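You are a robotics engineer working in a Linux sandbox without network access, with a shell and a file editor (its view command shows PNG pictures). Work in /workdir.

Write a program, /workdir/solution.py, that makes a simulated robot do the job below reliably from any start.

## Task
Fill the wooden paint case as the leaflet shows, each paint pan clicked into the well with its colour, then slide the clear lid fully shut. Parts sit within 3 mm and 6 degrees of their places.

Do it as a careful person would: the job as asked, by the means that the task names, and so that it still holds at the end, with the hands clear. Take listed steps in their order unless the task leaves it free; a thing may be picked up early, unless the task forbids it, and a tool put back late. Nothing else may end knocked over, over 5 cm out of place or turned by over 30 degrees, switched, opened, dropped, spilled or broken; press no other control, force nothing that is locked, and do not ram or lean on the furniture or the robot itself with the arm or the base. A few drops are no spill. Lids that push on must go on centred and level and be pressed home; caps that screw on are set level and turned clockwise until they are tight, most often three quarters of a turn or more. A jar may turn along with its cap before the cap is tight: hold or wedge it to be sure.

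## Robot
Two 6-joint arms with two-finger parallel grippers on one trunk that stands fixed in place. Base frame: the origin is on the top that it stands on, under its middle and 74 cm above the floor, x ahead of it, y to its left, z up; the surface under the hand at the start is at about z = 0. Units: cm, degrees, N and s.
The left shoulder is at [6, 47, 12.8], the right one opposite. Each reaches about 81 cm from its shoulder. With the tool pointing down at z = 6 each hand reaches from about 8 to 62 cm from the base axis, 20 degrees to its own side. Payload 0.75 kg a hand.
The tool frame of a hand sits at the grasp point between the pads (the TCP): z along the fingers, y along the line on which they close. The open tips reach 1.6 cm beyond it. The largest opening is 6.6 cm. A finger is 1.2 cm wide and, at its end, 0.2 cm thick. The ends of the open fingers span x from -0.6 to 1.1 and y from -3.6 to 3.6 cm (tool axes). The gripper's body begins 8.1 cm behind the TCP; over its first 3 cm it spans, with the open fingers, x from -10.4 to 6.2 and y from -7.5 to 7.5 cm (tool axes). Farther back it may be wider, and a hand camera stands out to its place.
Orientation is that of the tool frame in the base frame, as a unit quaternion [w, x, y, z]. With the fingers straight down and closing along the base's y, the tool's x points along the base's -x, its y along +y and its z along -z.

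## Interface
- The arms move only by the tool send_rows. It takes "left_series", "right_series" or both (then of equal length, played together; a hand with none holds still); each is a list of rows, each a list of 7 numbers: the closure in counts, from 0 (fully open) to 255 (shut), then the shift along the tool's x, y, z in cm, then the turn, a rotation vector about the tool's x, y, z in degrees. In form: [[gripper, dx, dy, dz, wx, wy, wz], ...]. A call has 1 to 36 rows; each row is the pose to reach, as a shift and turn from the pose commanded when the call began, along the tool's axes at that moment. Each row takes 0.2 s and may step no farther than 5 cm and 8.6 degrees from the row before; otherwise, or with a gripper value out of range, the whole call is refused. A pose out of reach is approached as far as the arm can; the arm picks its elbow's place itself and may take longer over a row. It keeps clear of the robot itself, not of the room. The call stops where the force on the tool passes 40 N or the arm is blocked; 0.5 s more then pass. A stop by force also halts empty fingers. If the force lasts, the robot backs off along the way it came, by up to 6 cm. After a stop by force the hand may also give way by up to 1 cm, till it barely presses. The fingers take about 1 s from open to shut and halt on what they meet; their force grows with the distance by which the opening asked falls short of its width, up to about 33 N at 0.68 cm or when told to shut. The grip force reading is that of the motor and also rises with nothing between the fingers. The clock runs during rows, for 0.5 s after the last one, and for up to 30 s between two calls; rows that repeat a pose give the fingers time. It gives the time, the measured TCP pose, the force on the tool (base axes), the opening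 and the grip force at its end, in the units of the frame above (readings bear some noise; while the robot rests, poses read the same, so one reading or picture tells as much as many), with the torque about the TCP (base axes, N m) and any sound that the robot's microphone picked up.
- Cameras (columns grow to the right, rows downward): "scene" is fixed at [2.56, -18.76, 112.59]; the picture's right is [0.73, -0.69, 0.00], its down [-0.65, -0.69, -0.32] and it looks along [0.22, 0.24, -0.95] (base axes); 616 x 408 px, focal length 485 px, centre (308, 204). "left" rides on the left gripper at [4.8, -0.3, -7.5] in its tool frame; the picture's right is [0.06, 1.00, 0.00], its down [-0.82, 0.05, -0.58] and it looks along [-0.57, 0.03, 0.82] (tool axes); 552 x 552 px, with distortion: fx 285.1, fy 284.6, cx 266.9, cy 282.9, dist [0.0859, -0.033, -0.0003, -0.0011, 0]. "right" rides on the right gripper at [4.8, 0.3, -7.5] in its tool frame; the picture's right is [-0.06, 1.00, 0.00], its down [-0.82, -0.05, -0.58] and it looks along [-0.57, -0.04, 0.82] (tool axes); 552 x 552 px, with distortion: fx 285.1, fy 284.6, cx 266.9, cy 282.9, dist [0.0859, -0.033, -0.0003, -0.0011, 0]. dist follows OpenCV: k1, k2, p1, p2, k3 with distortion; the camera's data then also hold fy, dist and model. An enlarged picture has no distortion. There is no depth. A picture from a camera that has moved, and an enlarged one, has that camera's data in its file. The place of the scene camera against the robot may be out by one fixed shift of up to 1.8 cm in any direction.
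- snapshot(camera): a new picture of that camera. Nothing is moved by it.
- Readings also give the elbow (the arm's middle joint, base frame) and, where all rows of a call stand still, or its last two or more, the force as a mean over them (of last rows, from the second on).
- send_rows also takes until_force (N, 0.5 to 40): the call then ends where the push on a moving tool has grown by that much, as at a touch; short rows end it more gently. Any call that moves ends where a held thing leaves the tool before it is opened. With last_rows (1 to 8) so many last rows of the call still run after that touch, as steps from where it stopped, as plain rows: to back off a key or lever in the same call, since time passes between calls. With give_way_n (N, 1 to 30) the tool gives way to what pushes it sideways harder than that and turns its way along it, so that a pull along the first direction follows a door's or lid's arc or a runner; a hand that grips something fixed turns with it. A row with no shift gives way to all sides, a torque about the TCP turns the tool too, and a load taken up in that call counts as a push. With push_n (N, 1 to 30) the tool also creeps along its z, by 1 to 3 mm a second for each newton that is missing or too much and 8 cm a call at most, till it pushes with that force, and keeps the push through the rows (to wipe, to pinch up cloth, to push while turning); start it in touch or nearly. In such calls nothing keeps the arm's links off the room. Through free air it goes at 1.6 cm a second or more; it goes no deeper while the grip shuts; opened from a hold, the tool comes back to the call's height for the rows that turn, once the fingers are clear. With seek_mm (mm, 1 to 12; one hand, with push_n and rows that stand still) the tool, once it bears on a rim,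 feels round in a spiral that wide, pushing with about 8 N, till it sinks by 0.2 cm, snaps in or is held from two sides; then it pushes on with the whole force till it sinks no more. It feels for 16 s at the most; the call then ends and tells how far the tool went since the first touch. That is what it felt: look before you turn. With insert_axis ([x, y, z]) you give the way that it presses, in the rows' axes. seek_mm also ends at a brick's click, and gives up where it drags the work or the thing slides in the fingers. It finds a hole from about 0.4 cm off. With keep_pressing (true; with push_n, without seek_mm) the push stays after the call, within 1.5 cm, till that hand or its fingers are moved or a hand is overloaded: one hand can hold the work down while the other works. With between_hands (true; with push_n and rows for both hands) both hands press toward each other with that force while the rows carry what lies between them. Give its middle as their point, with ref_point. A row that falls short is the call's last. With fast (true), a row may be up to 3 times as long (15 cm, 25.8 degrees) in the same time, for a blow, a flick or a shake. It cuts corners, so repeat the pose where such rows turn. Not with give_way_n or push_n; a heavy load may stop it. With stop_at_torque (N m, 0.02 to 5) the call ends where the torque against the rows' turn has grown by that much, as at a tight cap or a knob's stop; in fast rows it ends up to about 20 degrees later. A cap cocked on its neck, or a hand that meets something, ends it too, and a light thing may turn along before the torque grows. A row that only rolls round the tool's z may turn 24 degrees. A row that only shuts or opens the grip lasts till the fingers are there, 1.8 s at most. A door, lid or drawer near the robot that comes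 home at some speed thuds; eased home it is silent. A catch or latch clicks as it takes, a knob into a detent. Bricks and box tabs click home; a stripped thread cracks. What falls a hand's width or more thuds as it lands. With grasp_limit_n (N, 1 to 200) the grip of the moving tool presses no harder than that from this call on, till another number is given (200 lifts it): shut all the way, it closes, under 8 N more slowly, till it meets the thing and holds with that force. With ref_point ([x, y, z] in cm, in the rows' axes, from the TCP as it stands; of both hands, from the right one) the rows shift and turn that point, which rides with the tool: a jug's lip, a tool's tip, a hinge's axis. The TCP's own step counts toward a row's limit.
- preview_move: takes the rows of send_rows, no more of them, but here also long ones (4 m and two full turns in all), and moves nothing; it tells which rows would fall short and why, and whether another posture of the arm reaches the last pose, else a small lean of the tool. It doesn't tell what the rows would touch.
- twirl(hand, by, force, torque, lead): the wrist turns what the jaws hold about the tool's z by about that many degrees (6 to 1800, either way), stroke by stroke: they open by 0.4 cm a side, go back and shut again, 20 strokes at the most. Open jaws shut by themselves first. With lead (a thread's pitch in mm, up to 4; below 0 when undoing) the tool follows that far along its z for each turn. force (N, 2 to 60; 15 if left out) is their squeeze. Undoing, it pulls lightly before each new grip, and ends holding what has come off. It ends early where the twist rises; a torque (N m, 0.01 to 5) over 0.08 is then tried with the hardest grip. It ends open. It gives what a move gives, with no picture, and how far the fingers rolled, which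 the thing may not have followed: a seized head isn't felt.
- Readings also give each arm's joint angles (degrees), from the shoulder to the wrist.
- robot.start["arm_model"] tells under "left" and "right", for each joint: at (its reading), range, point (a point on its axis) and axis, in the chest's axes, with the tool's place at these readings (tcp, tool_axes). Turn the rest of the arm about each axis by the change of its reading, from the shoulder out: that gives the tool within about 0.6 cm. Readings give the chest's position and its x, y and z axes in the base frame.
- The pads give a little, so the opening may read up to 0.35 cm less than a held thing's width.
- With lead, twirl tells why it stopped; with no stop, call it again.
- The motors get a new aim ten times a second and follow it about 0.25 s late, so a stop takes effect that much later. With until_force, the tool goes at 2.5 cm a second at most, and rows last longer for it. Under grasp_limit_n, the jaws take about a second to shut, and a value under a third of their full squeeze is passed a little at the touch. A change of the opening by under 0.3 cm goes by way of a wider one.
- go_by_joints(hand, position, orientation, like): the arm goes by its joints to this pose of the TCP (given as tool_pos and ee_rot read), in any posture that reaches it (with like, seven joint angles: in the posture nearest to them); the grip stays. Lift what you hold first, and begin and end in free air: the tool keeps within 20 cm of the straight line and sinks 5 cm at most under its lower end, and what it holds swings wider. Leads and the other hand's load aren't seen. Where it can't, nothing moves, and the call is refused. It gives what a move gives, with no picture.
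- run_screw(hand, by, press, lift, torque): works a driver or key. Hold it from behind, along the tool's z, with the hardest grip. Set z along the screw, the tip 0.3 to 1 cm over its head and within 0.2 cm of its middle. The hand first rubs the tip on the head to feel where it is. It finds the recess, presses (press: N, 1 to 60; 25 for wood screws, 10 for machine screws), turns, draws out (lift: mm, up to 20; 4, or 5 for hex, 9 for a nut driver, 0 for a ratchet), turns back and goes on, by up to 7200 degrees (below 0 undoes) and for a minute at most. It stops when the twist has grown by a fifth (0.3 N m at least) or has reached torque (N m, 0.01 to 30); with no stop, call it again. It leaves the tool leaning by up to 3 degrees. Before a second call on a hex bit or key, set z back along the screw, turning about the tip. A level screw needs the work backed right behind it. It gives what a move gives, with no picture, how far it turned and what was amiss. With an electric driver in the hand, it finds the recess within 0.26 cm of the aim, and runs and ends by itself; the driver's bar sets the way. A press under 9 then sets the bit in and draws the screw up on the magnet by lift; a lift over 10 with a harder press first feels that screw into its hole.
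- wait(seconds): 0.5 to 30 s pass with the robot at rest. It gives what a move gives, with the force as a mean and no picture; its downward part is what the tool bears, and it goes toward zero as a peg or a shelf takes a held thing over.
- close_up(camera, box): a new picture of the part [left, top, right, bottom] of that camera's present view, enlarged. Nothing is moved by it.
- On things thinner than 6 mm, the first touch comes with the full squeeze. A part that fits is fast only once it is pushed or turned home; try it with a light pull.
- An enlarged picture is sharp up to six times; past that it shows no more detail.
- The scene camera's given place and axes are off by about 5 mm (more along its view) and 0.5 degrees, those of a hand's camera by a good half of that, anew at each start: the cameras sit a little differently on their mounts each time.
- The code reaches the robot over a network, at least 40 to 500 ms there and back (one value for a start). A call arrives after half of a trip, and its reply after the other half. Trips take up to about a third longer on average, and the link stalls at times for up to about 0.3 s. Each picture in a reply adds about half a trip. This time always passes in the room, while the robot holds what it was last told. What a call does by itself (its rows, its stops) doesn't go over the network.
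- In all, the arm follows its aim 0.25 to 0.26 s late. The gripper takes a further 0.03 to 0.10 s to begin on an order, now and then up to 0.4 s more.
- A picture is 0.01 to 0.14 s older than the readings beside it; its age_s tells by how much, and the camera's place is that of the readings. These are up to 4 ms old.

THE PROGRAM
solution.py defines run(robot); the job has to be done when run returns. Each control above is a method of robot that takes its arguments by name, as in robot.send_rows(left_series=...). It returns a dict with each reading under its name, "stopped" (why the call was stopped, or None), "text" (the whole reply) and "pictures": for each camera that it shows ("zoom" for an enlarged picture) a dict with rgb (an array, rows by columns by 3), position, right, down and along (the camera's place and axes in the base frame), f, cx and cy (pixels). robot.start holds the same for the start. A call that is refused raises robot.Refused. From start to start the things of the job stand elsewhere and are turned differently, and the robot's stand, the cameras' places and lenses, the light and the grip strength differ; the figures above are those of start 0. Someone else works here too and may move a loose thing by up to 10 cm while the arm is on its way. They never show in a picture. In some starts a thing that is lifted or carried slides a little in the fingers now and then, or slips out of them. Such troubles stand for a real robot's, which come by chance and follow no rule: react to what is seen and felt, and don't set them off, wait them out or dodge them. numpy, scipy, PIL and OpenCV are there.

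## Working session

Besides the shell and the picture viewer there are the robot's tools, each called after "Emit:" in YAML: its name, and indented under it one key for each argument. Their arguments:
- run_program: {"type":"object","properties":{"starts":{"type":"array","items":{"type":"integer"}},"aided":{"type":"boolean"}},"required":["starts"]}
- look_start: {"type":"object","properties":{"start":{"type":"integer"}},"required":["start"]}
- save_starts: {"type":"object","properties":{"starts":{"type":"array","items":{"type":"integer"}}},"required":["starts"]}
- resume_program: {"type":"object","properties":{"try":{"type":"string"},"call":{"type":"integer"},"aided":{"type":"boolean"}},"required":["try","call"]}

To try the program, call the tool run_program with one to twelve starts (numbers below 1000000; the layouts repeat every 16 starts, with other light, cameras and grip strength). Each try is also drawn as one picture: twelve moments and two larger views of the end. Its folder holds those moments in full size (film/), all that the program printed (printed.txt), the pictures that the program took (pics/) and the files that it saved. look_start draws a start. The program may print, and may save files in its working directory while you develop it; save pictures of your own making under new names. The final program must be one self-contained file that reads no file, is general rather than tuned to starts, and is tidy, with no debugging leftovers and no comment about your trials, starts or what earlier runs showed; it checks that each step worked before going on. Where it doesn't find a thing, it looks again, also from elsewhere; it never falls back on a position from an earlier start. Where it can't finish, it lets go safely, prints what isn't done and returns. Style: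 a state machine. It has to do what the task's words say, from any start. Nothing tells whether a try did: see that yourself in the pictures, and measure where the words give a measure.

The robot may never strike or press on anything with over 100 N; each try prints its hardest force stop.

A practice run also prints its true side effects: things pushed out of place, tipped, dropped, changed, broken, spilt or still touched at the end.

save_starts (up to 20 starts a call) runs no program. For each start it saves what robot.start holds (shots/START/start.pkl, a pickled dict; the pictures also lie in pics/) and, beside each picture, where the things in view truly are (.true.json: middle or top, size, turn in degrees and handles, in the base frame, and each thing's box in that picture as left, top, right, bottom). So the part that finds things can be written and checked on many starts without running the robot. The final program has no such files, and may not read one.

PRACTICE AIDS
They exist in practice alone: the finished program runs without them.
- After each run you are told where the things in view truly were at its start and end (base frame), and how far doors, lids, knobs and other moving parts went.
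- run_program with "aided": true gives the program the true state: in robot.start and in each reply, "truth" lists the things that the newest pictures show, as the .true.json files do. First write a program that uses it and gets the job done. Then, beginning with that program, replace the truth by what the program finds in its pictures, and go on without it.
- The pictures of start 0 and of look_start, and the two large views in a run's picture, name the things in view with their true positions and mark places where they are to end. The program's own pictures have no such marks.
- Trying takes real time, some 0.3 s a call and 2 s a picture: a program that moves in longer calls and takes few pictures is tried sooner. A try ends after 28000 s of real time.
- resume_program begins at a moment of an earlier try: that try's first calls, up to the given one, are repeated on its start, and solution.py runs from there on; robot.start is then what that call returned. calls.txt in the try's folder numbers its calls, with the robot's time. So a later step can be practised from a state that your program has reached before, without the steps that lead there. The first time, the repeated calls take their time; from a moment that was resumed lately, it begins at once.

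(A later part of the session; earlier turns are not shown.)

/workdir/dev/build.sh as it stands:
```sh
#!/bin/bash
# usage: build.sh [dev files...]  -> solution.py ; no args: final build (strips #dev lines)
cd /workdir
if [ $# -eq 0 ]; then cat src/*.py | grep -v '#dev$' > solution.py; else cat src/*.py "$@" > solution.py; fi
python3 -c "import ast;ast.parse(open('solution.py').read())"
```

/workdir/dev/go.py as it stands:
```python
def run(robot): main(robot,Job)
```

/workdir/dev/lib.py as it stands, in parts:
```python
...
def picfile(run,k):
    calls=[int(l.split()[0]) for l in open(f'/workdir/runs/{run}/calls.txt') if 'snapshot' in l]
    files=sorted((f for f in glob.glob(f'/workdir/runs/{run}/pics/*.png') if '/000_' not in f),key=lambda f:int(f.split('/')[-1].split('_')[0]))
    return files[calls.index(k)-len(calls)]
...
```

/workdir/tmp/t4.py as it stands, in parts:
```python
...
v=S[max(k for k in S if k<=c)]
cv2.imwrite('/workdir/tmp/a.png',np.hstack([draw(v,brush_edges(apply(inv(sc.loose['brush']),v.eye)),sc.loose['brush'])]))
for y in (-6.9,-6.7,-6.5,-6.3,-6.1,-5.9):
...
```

```bash
cd /workdir && dev/build.sh && grep -n "log(\|[^a-z]tr(\|checkpoint(\|truth\|#dev" solution.py; wc -l solution.py; awk 'length>120' solution.py | wc -l; python3 -m pyflakes solution.py 2>&1 | head; cp solution.py tmp/final_v2.py; rm -rf tmp/src_v7; cp -r src tmp/src_v7; grep -n "#" solution.py | grep -v -- "-----" | cut -c1-160
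```

```text
724:        shade = np.log(self.sample(pixels) + 0.03) @ tint.astype(np.float32)
2072 solution.py
0
python3.13: No module named pyflakes
30:# Poses and solids
160:# Arms
170:STIFFNESS = np.array([75.0, 460.0, 395.0, 18.0, 65.0, 18.0])  # N cm for each degree of lag
172:# Calibration: joint offsets, camera on its mount, shift of the base, sag under the arm's weight.
223:    # Kinematics.  Joint vectors are in terms of the readings; poses are true ones.
298:    # Motion
491:# Pictures and edge fitting
499:# What grows across an edge, toward its inside, as weights on red, green and blue.
775:# The things.  Each has its origin under its middle; the case's x points to its open end.
869:        # A wall's outer edge stands out only where the wall's outer face is not in view.
893:# A grip: its place, the direction in which the fingers close, its width, the fingertips' height.
895:# period: the turn after which the part looks the same.  seat: its pose in the case.
908:# A part that has fallen over counts as a shape of its own.  A quarter turn, which brings its x up,
909:# makes it the next shape; TURNS gives that shape and its frame.
928:# The outline of a fallen pan, as seen from above, and its height.
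934:LID_ENTRY = flat(21.9, 0, z=GROOVE_FLOOR)  # the lid with its nose on the ledge of the open end
948:# Finding things in a picture
1002:        return None  # only its knob tells which way round the lid lies
1102:# Calibration
1105:# A camera's measured pose against the case, or against its own fingers if q is None.
1144:# Planning
1149:CLEAR_SIGHT = np.array([-0.2, 0.0, 0.98])  # the middle of what a hand camera sees past the fingers
1152:TURNING = ((0, -38), (180, 52))  # flip and pitch from which the hand clears the table after a quarter turn
1154:# Ways from one pose to another, the shortest first: the least height, the greatest distance from
1155:# the shoulder, and steps aside or round the shoulder after the start and before the goal.
1163:# thing: what is put down in the end.  hold: pose in the tool frame of what is taken.  source: where
1164:# that lies.  spot: where it is to be put on the table, or None if it goes into the case.
1225:        self.failures = Counter()  # of parts, by arm and pitch
1400:            if name == "brush" and "lid" in self.loose:  # the brush would slide in a case that is dragged later
1476:# The job
1479:# Where the hands look from: distance and bearing (toward the middle) from the shoulder, height,
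1480:# pitch and roll.
1485:# Views of the case for the calibration: distance short of it, height, pitch and roll.
1489:# Where a part is aimed, from the middle of its place, each time that it has stopped on the rim.
1504:        self.name = "case"    # what is being worked on
1505:        self.arm = None       # the working arm
1507:        self.hold = None      # pose of the held part in the tool frame
1508:        self.seat = None      # the pose in the case that the part is being brought to
1509:        self.goal = None      # the same in the base frame
1526:    # Moving and looking
1614:    # Getting to know the arms and the table
1683:    # Fetching a part
1799:    # Moving the case, where it does not suit a part as it stands
1826:    # Putting a part in the case
1924:    # The lid
2011:    # Troubles and endings
```

Emit:
run_program:
  starts: [60,61,62,63,64,65,66,67,68,69]

```text
start 60: the program ran to its end; ended at 549 s after 367 calls; force stops 0; side effects: none; picture: runs/030_start60/film.png
truly, at the start (base frame, cm): wooden paint case middle [34.0, 4.0, 2.2], turned -90.0 degrees; mixing palette middle [4.8, -14.8, 0.8], turned 141.0 degrees; paint brush middle [23.0, -6.0, 0.6], turned -91.0 degrees; eraser middle [17.3, -7.3, 0.8], turned 34.0 degrees; clear sliding lid middle [40.8, -25.5, 1.1], turned -87.0 degrees; yellow paint pan middle [31.4, 32.7, 0.8], turned -44.0 degrees; orange paint pan middle [13.2, 9.2, 0.8], turned -142.0 degrees; red paint pan middle [30.8, 25.8, 0.8], turned -38.0 degrees; purple paint pan middle [17.6, 3.5, 0.8], turned 100.0 degrees; blue paint pan middle [46.6, 4.2, 0.8], turned -146.0 degrees; green paint pan middle [22.4, 21.3, 0.8], turned 124.0 degrees; leaflet middle [61.2, 5.2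, 13.3], turned -91.0 degrees
truly, at the end (base frame, cm): wooden paint case middle [34.0, 3.2, 2.2], turned -78.0 degrees; mixing palette middle [37.5, -3.9, 2.5], turned -78.0 degrees; paint brush middle [28.7, 5.0, 2.5], turned -78.0 degrees; eraser middle [30.7, -5.2, 2.5], turned 102.0 degrees; clear sliding lid middle [34.2, 2.8, 4.5], turned -78.0 degrees; yellow paint pan middle [36.9, 11.3, 2.5], turned -43.0 degrees; orange paint pan middle [37.9, 6.4, 2.5], turned -61.0 degrees; red paint pan middle [38.9, 1.5, 2.5], turned -4.0 degrees; purple paint pan middle [32.0, 10.3, 2.5], turned 97.0 degrees; blue paint pan middle [33.0, 5.4, 2.5], turned -68.0 degrees; green paint pan middle [34.0, 0.5, 2.5], turned 143.0 degrees; taped stock carton middle [63.5, -45.0, 6.5], turned -88.0 degrees
The case is filled and its lid is shut.

start 61: the program ran to its end; ended at 812 s after 456 calls; force stops 0; side effects: none; picture: runs/030_start61/film.png
truly, at the start (base frame, cm): wooden paint case middle [30.8, 10.9, 2.2], turned -4.0 degrees; mixing palette middle [7.0, -12.9, 0.8], turned 99.0 degrees; paint brush middle [10.5, 13.1, 0.6], turned 27.0 degrees; eraser middle [9.2, -1.2, 0.8], turned 98.0 degrees; clear sliding lid middle [30.0, -30.5, 1.1], turned 161.0 degrees; yellow paint pan middle [22.5, 42.9, 0.8], turned -47.0 degrees; orange paint pan middle [31.3, 37.9, 0.8], turned -150.0 degrees; red paint pan middle [18.8, 30.8, 0.8], turned 76.0 degrees; purple paint pan middle [22.5, -7.3, 0.8], turned 109.0 degrees; green paint pan middle [37.4, 31.8, 0.8], turned 20.0 degrees; leaflet middle [55.5, 6.2, 13.3], turned -86.0 degrees
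truly, at the end (base frame, cm): wooden paint case middle [25.5, -3.0, 2.2], turned -58.0 degrees; mixing palette middle [31.3, -8.5, 2.5], turned -58.0 degrees; paint brush middle [19.8, -3.0, 2.5], turned -58.0 degrees; eraser middle [25.4, -11.9, 2.5], turned 122.0 degrees; clear sliding lid middle [25.8, -3.3, 4.5], turned -58.0 degrees; yellow paint pan middle [25.4, 5.6, 2.5], turned -136.0 degrees; orange paint pan middle [28.0, 1.3, 2.5], turned 96.0 degrees; red paint pan middle [30.7, -2.9, 2.5], turned -6.0 degrees; purple paint pan middle [21.1, 2.9, 2.5], turned 127.0 degrees; blue paint pan middle [23.8, -1.3, 2.5], turned -16.0 degrees; green paint pan middle [26.4, -5.6, 2.5], turned -59.0 degrees; taped stock carton middle [58.5, -40.0, 6.5], turned -88.0 degrees; taped stock carton middle [58.5, -75.0, 5.5], turned -92.0 degrees
The case is filled and its lid is shut.

start 62: the program ran to its end; ended at 662 s after 468 calls; force stops 0; side effects: none; picture: runs/030_start62/film.png
truly, at the start (base frame, cm): wooden paint case middle [37.1, -5.6, 2.2], turned -75.0 degrees; mixing palette middle [22.9, -36.9, 0.8], turned 93.0 degrees; paint brush middle [18.9, -9.3, 0.6], turned -98.0 degrees; eraser middle [16.2, -24.3, 0.8], turned -20.0 degrees; clear sliding lid middle [40.0, -32.6, 1.1], turned -91.0 degrees; yellow paint pan middle [6.8, 13.5, 0.8], turned -74.0 degrees; orange paint pan middle [17.4, 10.9, 0.8], turned 129.0 degrees; red paint pan middle [29.9, 21.0, 0.8], turned 36.0 degrees; purple paint pan middle [12.9, -7.8, 0.8], turned -143.0 degrees; blue paint pan middle [37.5, 15.3, 0.8], turned 153.0 degrees; green paint pan middle [38.0, 29.7, 0.8], turned -133.0 degrees; leaflet middle [60.2, -4.7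, 13.3], turned -91.0 degrees
truly, at the end (base frame, cm): wooden paint case middle [37.0, -5.0, 2.2], turned -83.0 degrees; mixing palette middle [39.9, -12.3, 2.5], turned 97.0 degrees; paint brush middle [31.7, -2.7, 2.5], turned -83.0 degrees; eraser middle [33.1, -13.0, 2.5], turned 97.0 degrees; clear sliding lid middle [37.1, -5.4, 4.5], turned -83.0 degrees; yellow paint pan middle [40.5, 2.8, 2.5], turned 1.0 degrees; orange paint pan middle [41.1, -2.2, 2.5], turned 54.0 degrees; red paint pan middle [41.7, -7.1, 2.5], turned -55.0 degrees; purple paint pan middle [35.5, 2.2, 2.5], turned -143.0 degrees; blue paint pan middle [36.1, -2.8, 2.5], turned 125.0 degrees; green paint pan middle [36.7, -7.7, 2.5], turned 135.0 degrees; taped stock carton middle [63.5, -55.0, 6.5], turned -88.0 degrees
Trouble: the red is no longer where it was seen.
Trouble: the left arm was stopped on its way.
Trouble: the brush does not sit in its place.
The case is filled and its lid is shut.

start 63: the program ran to its end; ended at 550 s after 393 calls; force stops 0; side effects: none; picture: runs/030_start63/film.png
truly, at the start (base frame, cm): wooden paint case middle [33.7, 4.0, 2.2], turned -91.0 degrees; mixing palette middle [18.7, -25.0, 0.8], turned -160.0 degrees; paint brush middle [20.9, 7.2, 0.6], turned -86.0 degrees; eraser middle [9.3, -5.8, 0.8], turned 43.0 degrees; clear sliding lid middle [36.6, -22.2, 1.1], turned -94.0 degrees; yellow paint pan middle [34.9, 23.7, 0.8], turned 134.0 degrees; orange paint pan middle [24.4, 24.4, 0.8], turned -150.0 degrees; red paint pan middle [41.1, 25.9, 0.8], turned -42.0 degrees; purple paint pan middle [48.2, 32.5, 0.8], turned 148.0 degrees; blue paint pan middle [25.1, 40.6, 0.8], turned -178.0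 degrees; green paint pan middle [13.0, 8.3, 0.8], turned 101.0 degrees; leaflet middle [59.4, -2.0, 13.3], turned -94.0 degrees
truly, at the end (base frame, cm): wooden paint case middle [33.7, 4.0, 2.2], turned -91.0 degrees; mixing palette middle [35.5, -3.7, 2.5], turned -90.0 degrees; paint brush middle [28.8, 6.8, 2.5], turned -91.0 degrees; eraser middle [28.7, -3.6, 2.5], turned 89.0 degrees; clear sliding lid middle [33.7, 3.5, 4.5], turned -91.0 degrees; yellow paint pan middle [38.2, 11.2, 2.5], turned 79.0 degrees; orange paint pan middle [38.1, 6.2, 2.5], turned -123.0 degrees; red paint pan middle [38.1, 1.2, 2.5], turned -42.0 degrees; purple paint pan middle [33.2, 11.3, 2.5], turned 91.0 degrees; blue paint pan middle [33.1, 6.3, 2.5], turned 156.0 degrees; green paint pan middle [33.1, 1.3, 2.5], turned 50.0 degrees; taped stock carton middle [63.5, -45.0, 6.5], turned -88.0 degrees
Trouble: the fingers did not close on the green.
The case is filled and its lid is shut.

start 64: the program ran to its end; ended at 773 s after 528 calls; force stops 0; side effects: none; picture: runs/030_start64/film.png
truly, at the start (base frame, cm): wooden paint case middle [37.6, 20.8, 2.2], turned 89.0 degrees; mixing palette middle [28.3, 1.2, 0.8], turned 92.0 degrees; paint brush middle [16.3, 4.4, 0.6], turned 91.0 degrees; eraser middle [11.9, -12.7, 0.8], turned -67.0 degrees; clear sliding lid middle [34.1, -29.5, 1.1], turned 77.0 degrees; yellow paint pan middle [58.4, 33.3, 0.8], turned 155.0 degrees; orange paint pan middle [17.4, 40.8, 0.8], turned 179.0 degrees; red paint pan middle [20.2, 33.6, 0.8], turned 61.0 degrees; purple paint pan middle [15.8, 20.7, 0.8], turned -42.0 degrees; blue paint pan middle [37.2, 38.9, 0.8], turned -159.0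 degrees; green paint pan middle [24.2, 23.5, 0.8], turned -110.0 degrees; taped stock carton middle [63.5, -40.0, 6.5], turned -88.0 degrees; taped stock carton middle [63.5, -75.0, 5.5], turned -92.0 degrees
truly, at the end (base frame, cm): wooden paint case middle [33.7, 21.4, 2.2], turned 72.0 degrees; mixing palette middle [34.4, 29.3, 2.5], turned 72.0 degrees; paint brush middle [37.5, 17.0, 2.5], turned 72.0 degrees; eraser middle [40.8, 27.0, 2.5], turned -108.0 degrees; clear sliding lid middle [33.9, 21.8, 4.5], turned 72.0 degrees; yellow paint pan middle [27.3, 15.8, 2.5], turned 150.0 degrees; orange paint pan middle [28.8, 20.5, 2.5], turned 152.0 degrees; red paint pan middle [30.4, 25.3, 2.5], turned 25.0 degrees; purple paint pan middle [32.0, 14.2, 2.5], turned -83.0 degrees; blue paint pan middle [33.6, 19.0, 2.5], turned 156.0 degrees; green paint pan middle [35.1, 23.8, 2.5], turned -126.0 degrees; taped stock carton middle [63.5, -40.0, 6.5], turned -88.0 degrees
Trouble: the red is no longer where it was seen.
Trouble: the lid does not sit in its place.
Trouble: the lid is not in the fingers as it was.
Trouble: the left arm was stopped on its way.
Trouble: the brush does not sit in its place.
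The case is filled and its lid is shut.

start 65: the program ran to its end; ended at 797 s after 505 calls; force stops 0; side effects: none; picture: runs/030_start65/film.png
truly, at the start (base frame, cm): wooden paint case middle [36.3, -0.8, 2.2], turned -5.0 degrees; mixing palette middle [11.4, -22.6, 0.8], turned 45.0 degrees; paint brush middle [17.8, 6.7, 0.6], turned -95.0 degrees; eraser middle [18.8, -9.4, 0.8], turned 165.0 degrees; clear sliding lid middle [34.9, -31.1, 1.1], turned -137.0 degrees; yellow paint pan middle [34.1, 19.9, 0.8], turned 162.0 degrees; orange paint pan middle [31.5, 26.3, 0.8], turned -87.0 degrees; red paint pan middle [25.4, 14.4, 0.8], turned -68.0 degrees; purple paint pan middle [42.0, 37.2, 0.8], turned -133.0 degrees; blue paint pan middle [11.1, 0.8, 0.8], turned -8.0 degrees; green paint pan middle [16.2, 17.7, 0.8], turned -113.0 degrees; leaflet middle [60.8, 2.5, 13.3], turned -92.0 degrees
truly, at the end (base frame, cm): wooden paint case middle [28.6, -4.3, 2.2], turned -57.0 degrees; mixing palette middle [34.4, -9.6, 2.5], turned 123.0 degrees; paint brush middle [22.9, -4.7, 2.5], turned -57.0 degrees; eraser middle [28.7, -13.3, 2.5], turned 123.0 degrees; clear sliding lid middle [28.9, -4.7, 4.5], turned -57.0 degrees; yellow paint pan middle [28.2, 4.2, 2.5], turned 104.0 degrees; orange paint pan middle [31.0, 0.0, 2.5], turned 179.0 degrees; red paint pan middle [33.7, -4.2, 2.5], turned -148.0 degrees; purple paint pan middle [24.1, 1.4, 2.5], turned 167.0 degrees; blue paint pan middle [26.8, -2.7, 2.5], turned 17.0 degrees; green paint pan middle [29.6, -6.9, 2.5], turned -157.0 degrees; taped stock carton middle [63.5, -45.0, 6.5], turned -88.0 degrees
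Trouble: the brush does not sit in its place.
Trouble: the fingers do not get down round the brush.
The case is filled and its lid is shut.

start 66: the program ran to its end; ended at 569 s after 411 calls; force stops 0; side effects: none; picture: runs/030_start66/film.png
truly, at the start (base frame, cm): wooden paint case middle [34.1, 9.2, 2.2], turned 95.0 degrees; mixing palette middle [15.4, -15.6, 0.8], turned 177.0 degrees; paint brush middle [15.7, 20.2, 0.6], turned -70.0 degrees; eraser middle [7.3, -11.7, 0.8], turned -4.0 degrees; clear sliding lid middle [34.1, -22.0, 1.1], turned -95.0 degrees; yellow paint pan middle [39.4, 32.0, 0.8], turned 88.0 degrees; orange paint pan middle [8.3, 28.9, 0.8], turned 112.0 degrees; red paint pan middle [24.3, 31.9, 0.8], turned -126.0 degrees; purple paint pan middle [36.5, 26.2, 0.8], turned -110.0 degrees; green paint pan middle [45.4, 25.3, 0.8], turned 59.0 degrees; leaflet middle [60.7, 9.4, 13.3], turned -92.0 degrees
truly, at the end (base frame, cm): wooden paint case middle [34.1, 9.2, 2.2], turned 95.0 degrees; mixing palette middle [31.6, 16.6, 2.5], turned 95.0 degrees; paint brush middle [39.2, 6.8, 2.5], turned 95.0 degrees; eraser middle [38.3, 17.2, 2.5], turned 95.0 degrees; clear sliding lid middle [34.1, 9.6, 4.5], turned 95.0 degrees; yellow paint pan middle [30.4, 1.5, 2.5], turned 31.0 degrees; orange paint pan middle [29.9, 6.5, 2.5], turned -156.0 degrees; red paint pan middle [29.5, 11.5, 2.5], turned -102.0 degrees; purple paint pan middle [35.4, 2.0, 2.5], turned -159.0 degrees; blue paint pan middle [34.9, 7.0, 2.5], turned -119.0 degrees; green paint pan middle [34.5, 11.9, 2.5], turned 85.0 degrees; taped stock carton middle [63.5, -40.0, 6.5], turned -88.0 degrees
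The case is filled and its lid is shut.

start 67: the program ran to its end; ended at 525 s after 350 calls; force stops 0; side effects: none; picture: runs/030_start67/film.png
truly, at the start (base frame, cm): wooden paint case middle [31.3, 3.3, 2.2], turned -92.0 degrees; mixing palette middle [15.0, -20.0, 0.8], turned -3.0 degrees; paint brush middle [15.4, -6.6, 0.6], turned -106.0 degrees; eraser middle [4.8, -23.3, 0.8], turned -25.0 degrees; clear sliding lid middle [24.1, -39.0, 1.1], turned 73.0 degrees; yellow paint pan middle [12.4, 24.5, 0.8], turned -41.0 degrees; orange paint pan middle [28.4, 30.0, 0.8], turned 22.0 degrees; red paint pan middle [24.0, 23.3, 0.8], turned 43.0 degrees; purple paint pan middle [35.2, 24.0, 0.8], turned 63.0 degrees; green paint pan middle [13.2, 12.4, 0.8], turned 166.0 degrees; leaflet middle [56.2, 2.2, 13.3], turned -89.0 degrees
truly, at the end (base frame, cm): wooden paint case middle [31.4, 3.3, 2.2], turned -92.0 degrees; mixing palette middle [32.9, -4.4, 2.5], turned 88.0 degrees; paint brush middle [26.6, 6.3, 2.5], turned -92.0 degrees; eraser middle [26.2, -3.9, 2.5], turned -92.0 degrees; clear sliding lid middle [31.4, 2.9, 4.5], turned -92.0 degrees; yellow paint pan middle [36.0, 10.5, 2.5], turned -9.0 degrees; orange paint pan middle [35.8, 5.5, 2.5], turned 39.0 degrees; red paint pan middle [35.6, 0.5, 2.5], turned 74.0 degrees; purple paint pan middle [31.0, 10.6, 2.5], turned 22.0 degrees; blue paint pan middle [30.8, 5.7, 2.5], turned -47.0 degrees; green paint pan middle [30.6, 0.7, 2.5], turned -171.0 degrees; taped stock carton middle [58.5, -50.0, 6.5], turned -88.0 degrees
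The case is filled and its lid is shut.

start 68: the program ran to its end; ended at 664 s after 524 calls; force stops 0; side effects: none; picture: runs/030_start68/film.png
truly, at the start (base frame, cm): wooden paint case middle [34.0, 4.0, 2.2], turned -90.0 degrees; mixing palette middle [19.7, -28.6, 0.8], turned -32.0 degrees; paint brush middle [38.6, -13.4, 0.6], turned -165.0 degrees; eraser middle [25.1, -12.7, 0.8], turned 171.0 degrees; clear sliding lid middle [38.3, -38.9, 1.1], turned 113.0 degrees; yellow paint pan middle [22.0, 20.3, 0.8], turned -151.0 degrees; orange paint pan middle [30.6, 29.0, 0.8], turned 108.0 degrees; red paint pan middle [21.9, -3.7, 0.8], turned -70.0 degrees; purple paint pan middle [17.7, 4.7, 0.8], turned -128.0 degrees; blue paint pan middle [41.9, 26.1, 0.8], turned 13.0 degrees; green paint pan middle [34.3, 21.9, 0.8], turned -78.0 degrees; leaflet middle [61.1, 4.0, 13.3], turned -90.0 degrees
truly, at the end (base frame, cm): wooden paint case middle [40.7, 2.5, 2.2], turned -84.0 degrees; mixing palette middle [43.4, -5.0, 2.5], turned 96.0 degrees; paint brush middle [35.5, 4.7, 2.5], turned -85.0 degrees; eraser middle [36.6, -5.5, 2.5], turned -84.0 degrees; clear sliding lid middle [40.8, 2.0, 4.5], turned -84.0 degrees; yellow paint pan middle [44.3, 10.2, 2.5], turned -91.0 degrees; orange paint pan middle [44.8, 5.2, 2.5], turned 125.0 degrees; red paint pan middle [45.3, 0.2, 2.5], turned -35.0 degrees; purple paint pan middle [39.3, 9.7, 2.5], turned -131.0 degrees; blue paint pan middle [39.8, 4.7, 2.5], turned 6.0 degrees; green paint pan middle [40.4, -0.3, 2.5], turned -98.0 degrees; taped stock carton middle [63.5, -45.0, 6.5], turned -88.0 degrees
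Trouble: the eraser does not go down into its place.
The case is filled and its lid is shut.

start 69: the program ran to its end; ended at 597 s after 349 calls; force stops 0; side effects: none; picture: runs/030_start69/film.png
truly, at the start (base frame, cm): wooden paint case middle [34.0, 4.0, 2.2], turned -90.0 degrees; mixing palette middle [25.1, -13.0, 0.8], turned -109.0 degrees; paint brush middle [22.2, 1.2, 0.6], turned -97.0 degrees; eraser middle [44.2, -13.1, 0.8], turned -82.0 degrees; clear sliding lid middle [27.0, -31.1, 1.1], turned 84.0 degrees; yellow paint pan middle [20.7, 25.4, 0.8], turned 18.0 degrees; orange paint pan middle [14.8, 25.5, 0.8], turned -154.0 degrees; red paint pan middle [47.0, 6.9, 0.8], turned 103.0 degrees; purple paint pan middle [16.8, 2.0, 0.8], turned -50.0 degrees; green paint pan middle [49.8, 32.4, 0.8], turned -38.0 degrees; leaflet middle [60.6, 3.9, 13.3], turned -91.0 degrees
truly, at the end (base frame, cm): wooden paint case middle [34.0, 4.0, 2.2], turned -90.0 degrees; mixing palette middle [35.9, -3.7, 2.5], turned -90.0 degrees; paint brush middle [29.2, 6.8, 2.5], turned -90.0 degrees; eraser middle [29.1, -3.5, 2.5], turned -90.0 degrees; clear sliding lid middle [34.1, 3.6, 4.5], turned -90.0 degrees; red paint pan middle [38.4, 1.3, 2.5], turned 78.0 degrees; blue paint pan middle [33.4, 6.3, 2.5], turned -82.0 degrees; green paint pan middle [33.4, 1.3, 2.5], turned -106.0 degrees; taped stock carton middle [63.5, -45.0, 6.5], turned -88.0 degrees
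The case is filled and its lid is shut.
```

```bash
cd /workdir && ls runs/030_start64 runs/030_start64/film; cat runs/030_start64/printed.txt; ls runs/030_start64/pics | tail -45 | tr '\n' ' '
```

```text
runs/030_start64:
calls.txt
film
film.png
pics
printed.txt
solution.py

runs/030_start64/film:
00_0s.png
01_28s.png
02_65s.png
03_93s.png
04_136s.png
05_195s.png
06_245s.png
07_339s.png
08_420s.png
09_524s.png
10_723s.png
11_773s.png
Trouble: the red is no longer where it was seen.
Trouble: the lid does not sit in its place.
Trouble: the lid is not in the fingers as it was.
Trouble: the left arm was stopped on its way.
Trouble: the brush does not sit in its place.
The case is filled and its lid is shut.
468_right.png 470_left.json 470_left.png 472_left.json 472_left.png 474_right.json 474_right.png 476_left.json 476_left.png 479_left.json 479_left.png 482_right.json 482_right.png 485_left.json 485_left.png 498_left.json 498_left.png 501_right.json 501_right.png 506_left.json 506_left.png 508_left.json 508_left.png 518_left.json 518_left.png 529_left.json 529_left.png 537_left.json 537_left.png 539_left.json 539_left.png 548_left.json 548_left.png 551_left.json 551_left.png 553_left.json 553_left.png 555_left.json 555_left.png 558_left.json 558_left.png 560_left.json 560_left.png 575_left.json 575_left.png 
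```

View /workdir/runs/030_start64/film.png

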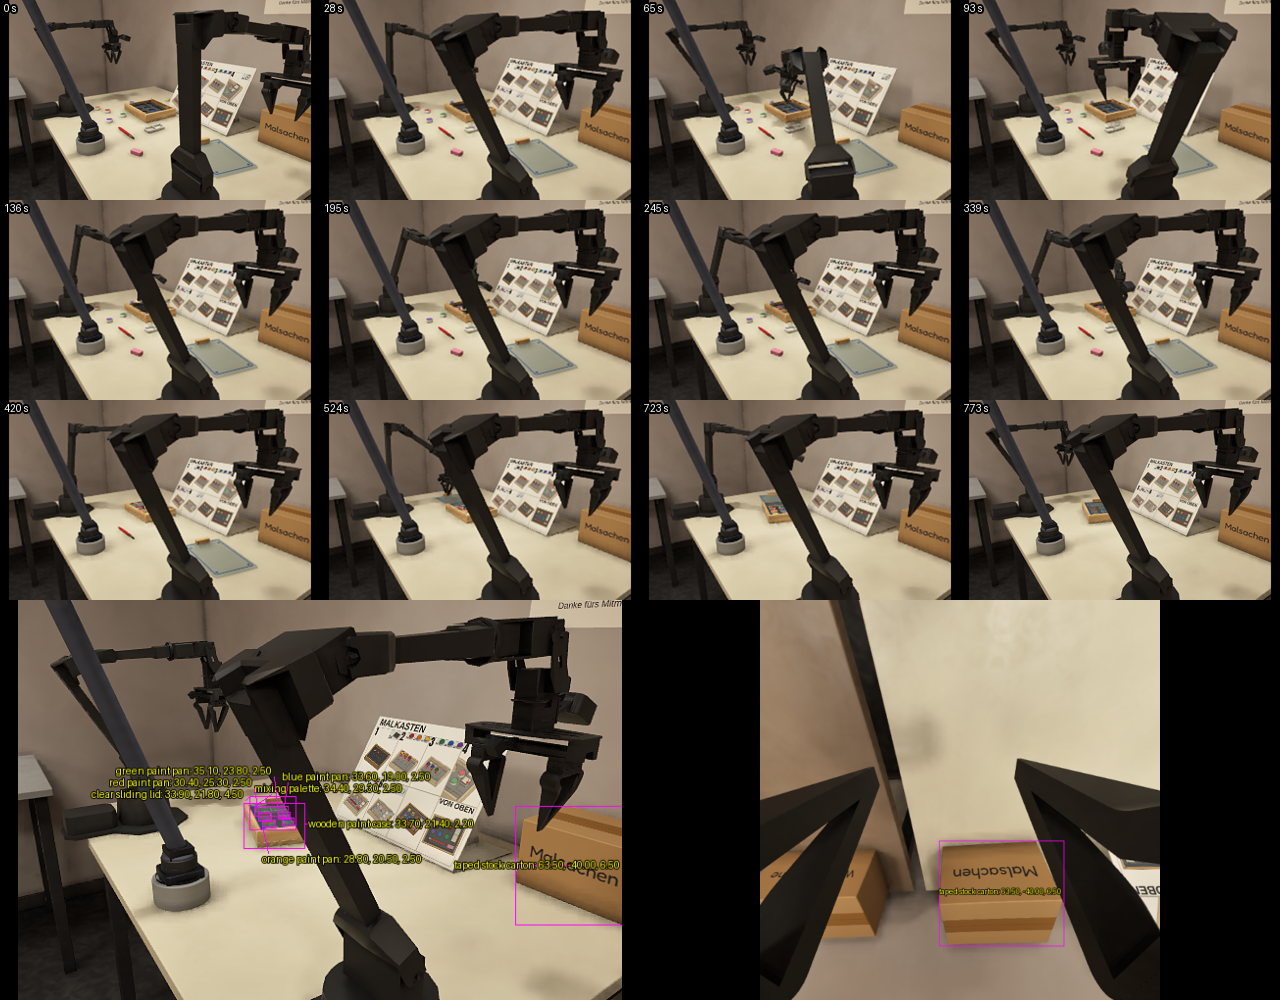

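```bash
cd /workdir && cat > tmp/m.py <<'E'
import sys,glob,cv2,numpy as np
run,a,b=sys.argv[1],int(sys.argv[2]),int(sys.argv[3]); sc=float(sys.argv[4]) if len(sys.argv)>4 else 0.6
fs=[f for f in sorted(glob.glob(f'/workdir/runs/{run}/pics/*.png')) if a<=int(f.split('/')[-1].split('_')[0])<=b]
ims=[]
for f in fs:
    im=cv2.resize(cv2.imread(f),None,fx=sc,fy=sc,interpolation=cv2.INTER_AREA); cv2.putText(im,f.split('/')[-1][:-4],(4,im.shape[0]-8),0,.6,(0,255,255),2); ims.append(im)
cols=min(len(ims),int(2000/ims[0].shape[1])); ims+=[np.zeros_like(ims[0])]*(-len(ims)%cols)
cv2.imwrite('/workdir/tmp/a.png',np.vstack([np.hstack(ims[i:i+cols]) for i in range(0,len(ims),cols)]))
E
ls runs/030_start64/pics/*.png | sed 's/.*\///' | tail -45 | tr '\n' ' '; python3 tmp/m.py 030_start64 425 580; tail -135 runs/030_start64/calls.txt | awk '{printf "%s/%s/%s ",$1,$2,substr($4,1,4)}'
```

```text
371_left.png 373_left.png 384_left.png 386_left.png 389_right.png 398_right.png 408_left.png 416_left.png 418_left.png 420_right.png 422_right.png 424_right.png 426_right.png 428_right.png 438_left.png 442_right.png 449_left.png 451_left.png 454_left.png 456_left.png 464_left.png 466_left.png 468_right.png 470_left.png 472_left.png 474_right.png 476_left.png 479_left.png 482_right.png 485_left.png 498_left.png 501_right.png 506_left.png 508_left.png 518_left.png 529_left.png 537_left.png 539_left.png 548_left.png 551_left.png 553_left.png 555_left.png 558_left.png 560_left.png 575_left.png 394/535.0/send 395/537.1/send 396/537.2/snap 397/540.1/send 398/545.2/send 399/547.9/send 400/548.0/snap 401/549.0/go_b 402/549.8/go_b 403/554.9/send 404/557.5/send 405/560.5/send 406/560.7/snap 407/567.6/send 408/567.7/snap 409/575.3/send 410/577.3/send 411/577.5/snap 412/582.7/send 413/582.8/snap 414/584.3/send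 415/585.8/send 416/586.6/send 417/587.5/send 418/588.9/send 419/590.1/send 420/590.2/snap 421/592.5/send 422/592.6/snap 423/597.1/send 424/597.2/snap 425/601.9/send 426/602.0/snap 427/604.2/send 428/604.4/snap 429/609.3/send 430/609.4/snap 431/614.7/send 432/614.8/snap 433/616.9/send 434/617.0/snap 435/622.2/send 436/625.0/send 437/625.1/snap 438/630.4/send 439/633.2/send 440/633.3/snap 441/634.3/go_b 442/635.1/go_b 443/638.0/send 444/639.4/send 445/640.4/send 446/643.5/send 447/644.3/go_b 448/645.1/go_b 449/646.3/send 450/648.1/send 451/650.4/send 452/650.5/snap 453/653.1/send 454/658.7/send 455/658.8/snap 456/659.8/go_b 457/660.6/go_b 458/665.8/send 459/668.7/send 460/668.8/snap 461/673.0/send 462/673.1/snap 463/674.6/send 464/676.0/send 465/676.9/send 466/677.7/send 467/678.5/send 468/680.2/send 469/681.6/send 470/685.5/send 471/685.6/snap 472/687.5/send 473/688.4/send 474/689.2/send 475/690.1/send 476/691.0/send 477/691.8/send 478/693.0/send 479/695.0/send 480/696.7/send 481/697.8/send 482/698.0/snap 483/699.2/send 484/700.7/send 485/701.5/send 486/702.3/send 487/703.7/send 488/705.4/send 489/709.3/send 490/709.4/snap 491/711.0/send 492/711.1/snap 493/712.0/send 494/712.9/send 495/713.7/send 496/714.5/send 497/715.3/send 498/716.6/send 499/718.2/send 500/719.9/send 501/720.0/snap 502/723.4/send 503/723.5/snap 504/724.7/send 505/724.8/snap 506/731.7/send 507/731.8/snap 508/739.5/send 509/741.5/send 510/741.7/snap 511/747.9/send 512/748.0/snap 513/749.4/send 514/750.8/send 515/751.6/send 516/752.5/send 517/753.9/send 518/755.2/send 519/756.2/send 520/759.8/send 521/762.9/send 522/763.9/send 523/765.3/send 524/767.0/send 525/769.0/send 526/769.1/snap 527/771.9/send 528/772.9/send 
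```

View /workdir/tmp/a.png

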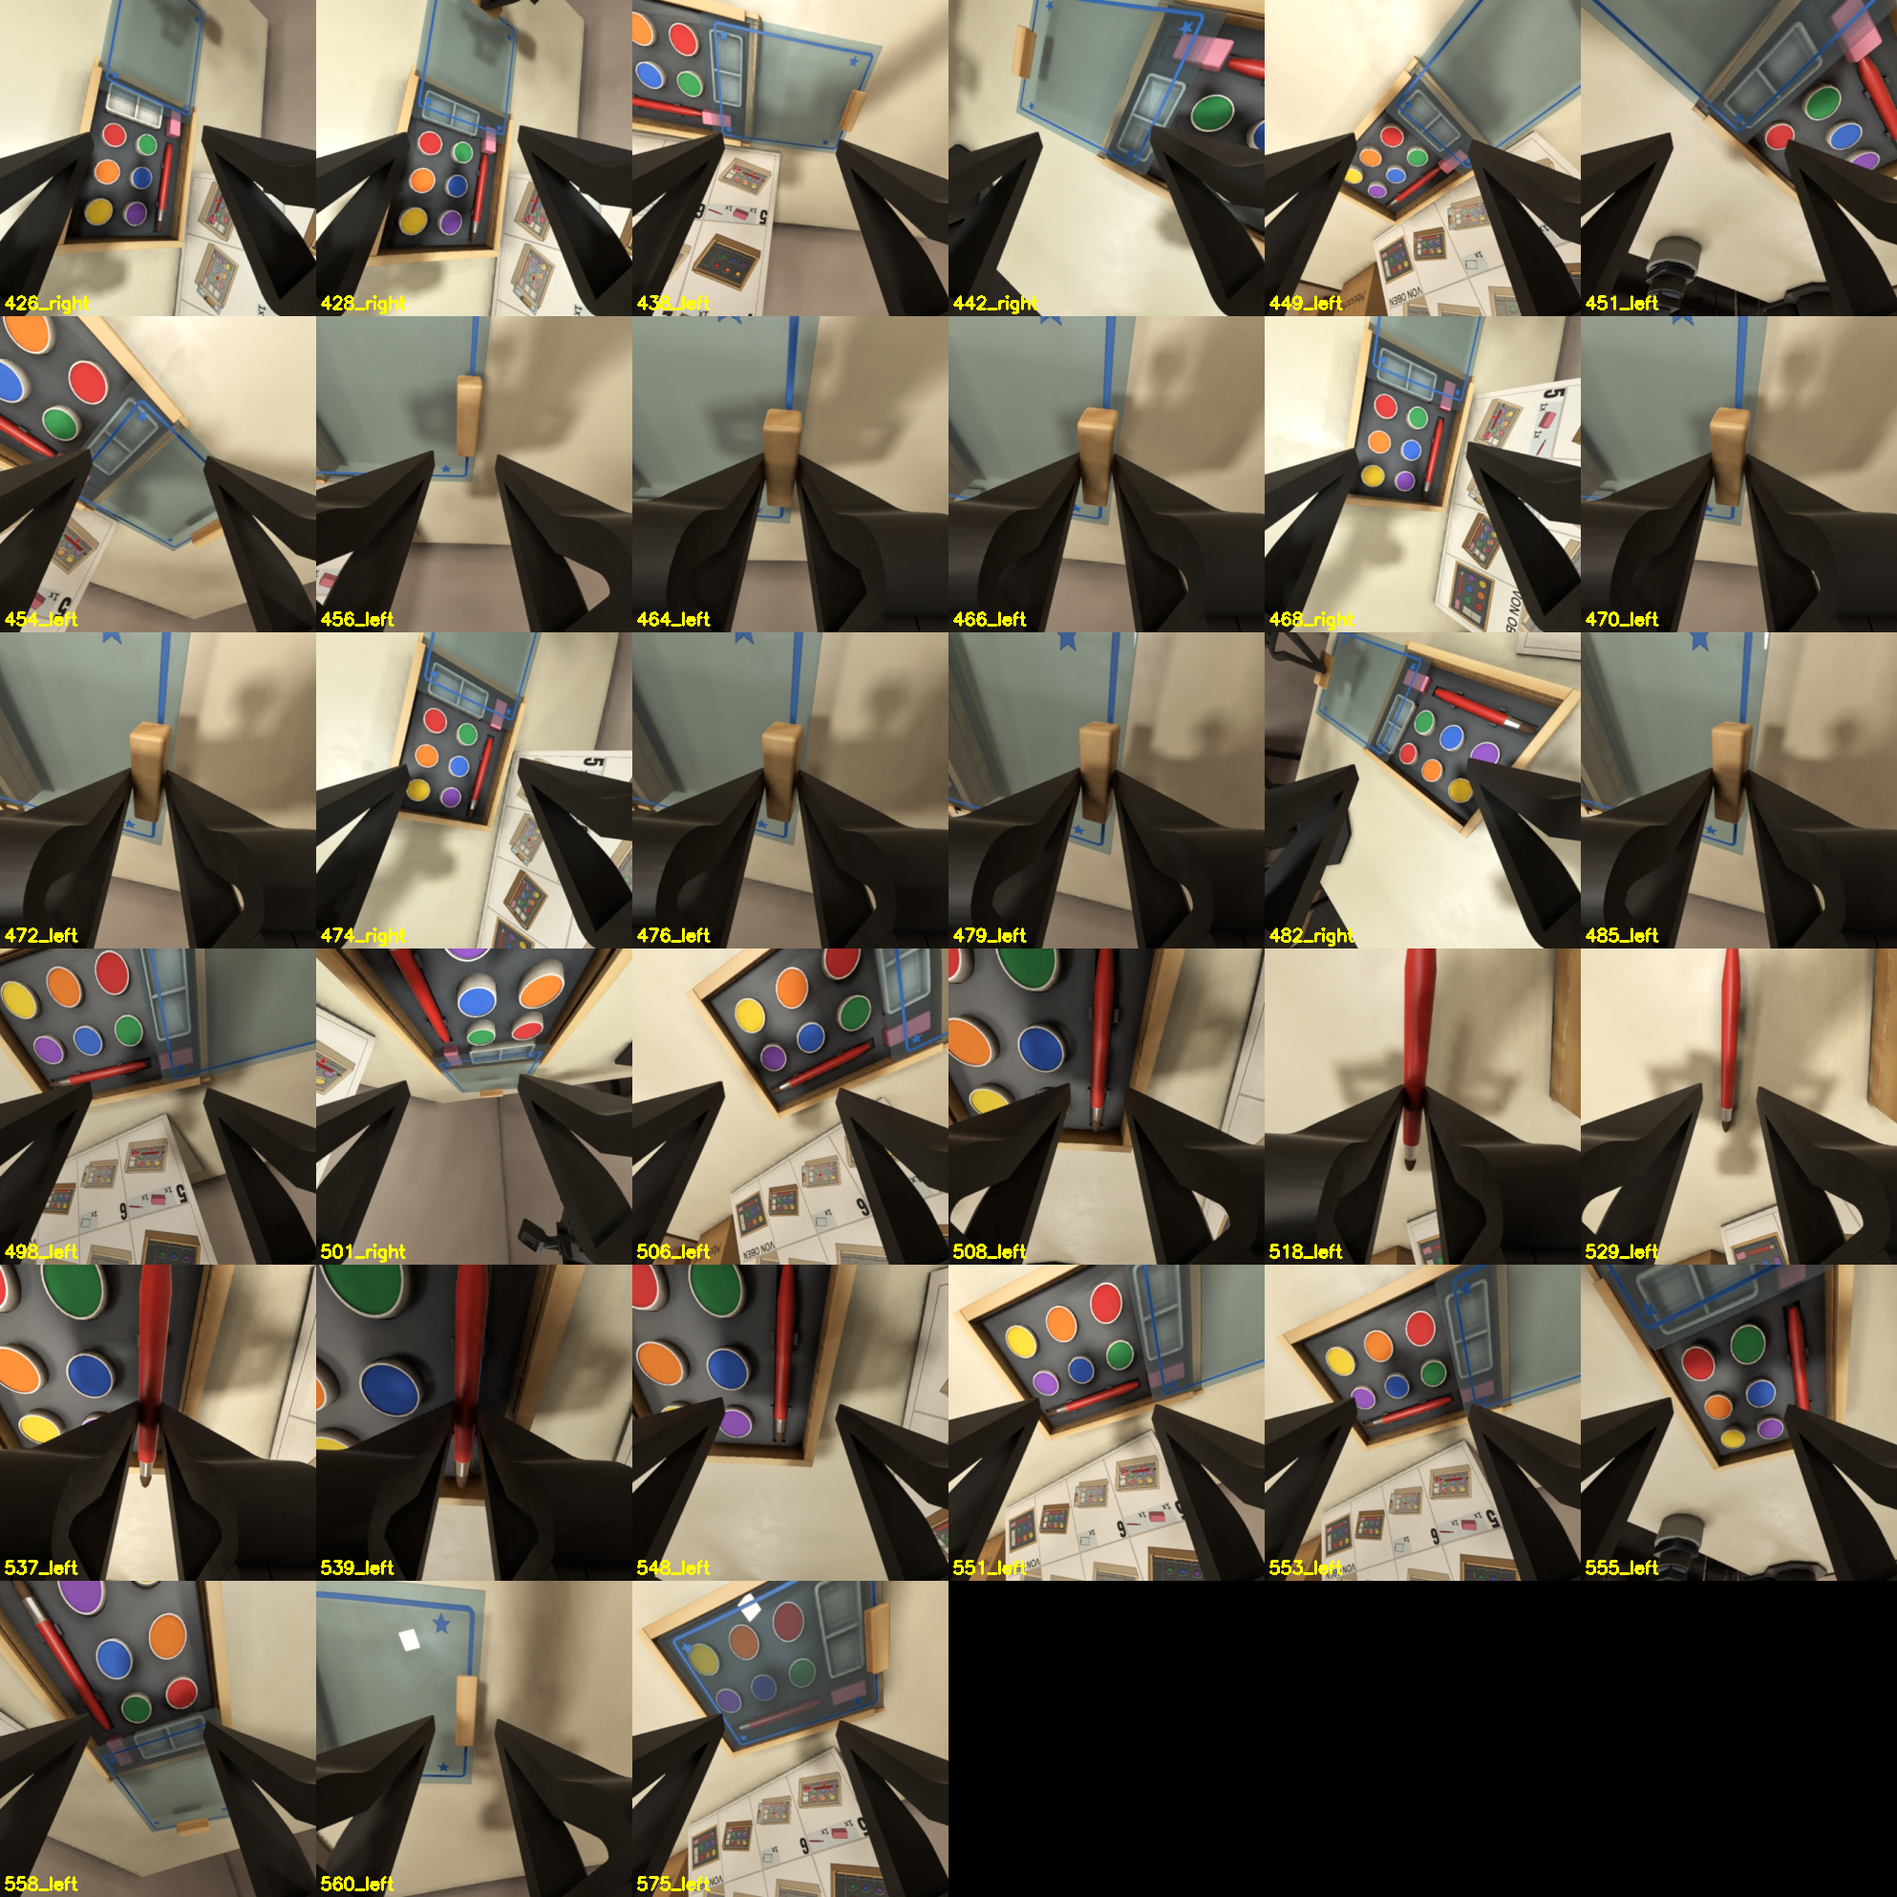

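```bash
cd /workdir && dev/build.sh dev/spy.py dev/go.py; cat dev/spy.py
```

```text
import pickle, time, traceback, os
np.set_printoptions(suppress=True,linewidth=220,precision=2)
NOW=[0,0]
_print=print
LOGF=[]
def _log(*a):
    if not LOGF: LOGF.append(open('log.txt','w'))
    _print(*a,file=LOGF[0],flush=True)
def log(*a): _log('%.0f/%d'%tuple(NOW),*a)
def print(*a,**k): _log(*a); _print(*a)
class Spy:
    def __init__(s,robot): s.r=robot; s.start=robot.start; s.Refused=robot.Refused; s.truth={}; s.note(robot.start); s.last=robot.start
    def note(s,r):
        for t in r.get('truth',[]) or []: s.truth[t['name']]=t
    def __getattr__(s,n):
        def f(**kw):
            r=getattr(s.r,n)(**kw); s.note(r); NOW[1]+=1
            if 'time_s' in r: NOW[0]=r['time_s']; s.last=r
            extra=[l[:200] for l in r['text'].split('\n') if l and not l.startswith(('time_s','left_','right_','chest','left joints allow','right joints allow','stops so far','taken')) and 'times; it has' not in l]
            if extra: log('   >>',extra)
            return r
        return f
SHOTS=[]; CHECK={}
_view_init=View.__init__
def _init(self,arm,picture):
    _view_init(self,arm,picture); SHOTS.append(dict(side=arm.side,q=arm.q.copy(),width=arm.width,picture={k:v for k,v in picture.items() if k!='rgb'},call=NOW[1],cal=arm.cal.copy(),balance=arm.balance,mount=arm.mount,shoulder=arm.shoulder))
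View.__init__=_init
def freeze(o,job):
    if isinstance(o,Arm): return ('@arm',o.side)
    if isinstance(o,Solid): return ('@solid',o.points,o.planes)
    if isinstance(o,View): return None
    if hasattr(o,'_fields'): return ('@nt',type(o).__name__,[freeze(x,job) for x in o])
    if isinstance(o,(list,tuple,set)): return type(o)(freeze(x,job) for x in o)
    if isinstance(o,dict): return {k:freeze(v,job) for k,v in o.items()}
    if isinstance(o,np.ndarray): return o.copy()
    if callable(o): return ('@state',o.__name__)
    return o
def thaw(o,job):
    if isinstance(o,tuple) and o and isinstance(o[0],str) and o[0].startswith('@'):
        if o[0]=='@arm': return job.arms[o[1]=='right']
        if o[0]=='@solid': return Solid(o[1],o[2])
        if o[0]=='@state': return getattr(job,o[1])
        return globals()[o[1]](*[thaw(x,job) for x in o[2]])
    if isinstance(o,(list,tuple,set)): return type(o)(thaw(x,job) for x in o)
    if isinstance(o,dict): return {k:thaw(v,job) for k,v in o.items()}
    return o
def checkpoint(job,state):
    pick=lambda o,skip: freeze({k:v for k,v in vars(o).items() if k not in skip},job)
    CHECK[NOW[1]]=dict(state=state,arms=[pick(a,('robot',)) for a in job.arms],scene=pick(job.scene,('arms',)),job=pick(job,('arms','scene','robot')))
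def restore(cls,robot,run,call):
    c=pickle.load(open(f'/workdir/runs/{run}/check.pkl','rb'))[call]; NOW[1]=call
    real=getattr(robot,'start',None); robot.start=pickle.load(open('/workdir/shots/4/start.pkl','rb'))
    job=cls(robot); robot.start=real
    for a,d in zip(job.arms,c['arms']): vars(a).update({k:v for k,v in thaw(d,job).items() if k!='last_view'})
    vars(job.scene).update(thaw(c['scene'],job)); vars(job).update(thaw(c['job'],job))
    job.scene.failures=Counter(job.scene.failures); job.troubles=Counter(job.troubles); job.detours=Counter(job.detours)
    return job,getattr(job,c['state'])
def dump(**kw):
    pickle.dump(dict(shots=SHOTS,**kw),open('log.pkl','wb')); pickle.dump(CHECK,open('check.pkl','wb'))
LONG=dict(palette='mixing palette',brush='paint brush',eraser='eraser',lid='clear sliding lid',case='wooden paint case',**{c:c+' paint pan' for c in PAINT})
def tr(job,name,shoot=True):
    r=job.arm.robot; name=name.split()[0]
    if not r.truth: return
    if shoot: r.snapshot(camera=job.arm.side)
    t=r.truth.get(LONG[name]); c=r.truth['wooden paint case']
    if t: log('   truth',name,apply(inv(flat(*c['centre'][:2],c['yaw'])),t['centre'])-(PARTS[name].seat[:3,3]*(1,1,0)),'yaw',wrap(t['yaw']-c['yaw'],PARTS[name].period),'tilt',t['tilt'],t['foot_top_z'],'case',c['centre'],c['yaw'],c['tilt'])
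def main(robot,cls,resume=None):
    robot=Spy(robot)
    if resume: job,state=restore(cls,robot,*resume)
    else: job=cls(robot); state=job.wake
    try: job.run(state)
    except Exception: print(traceback.format_exc())
    dump()
```

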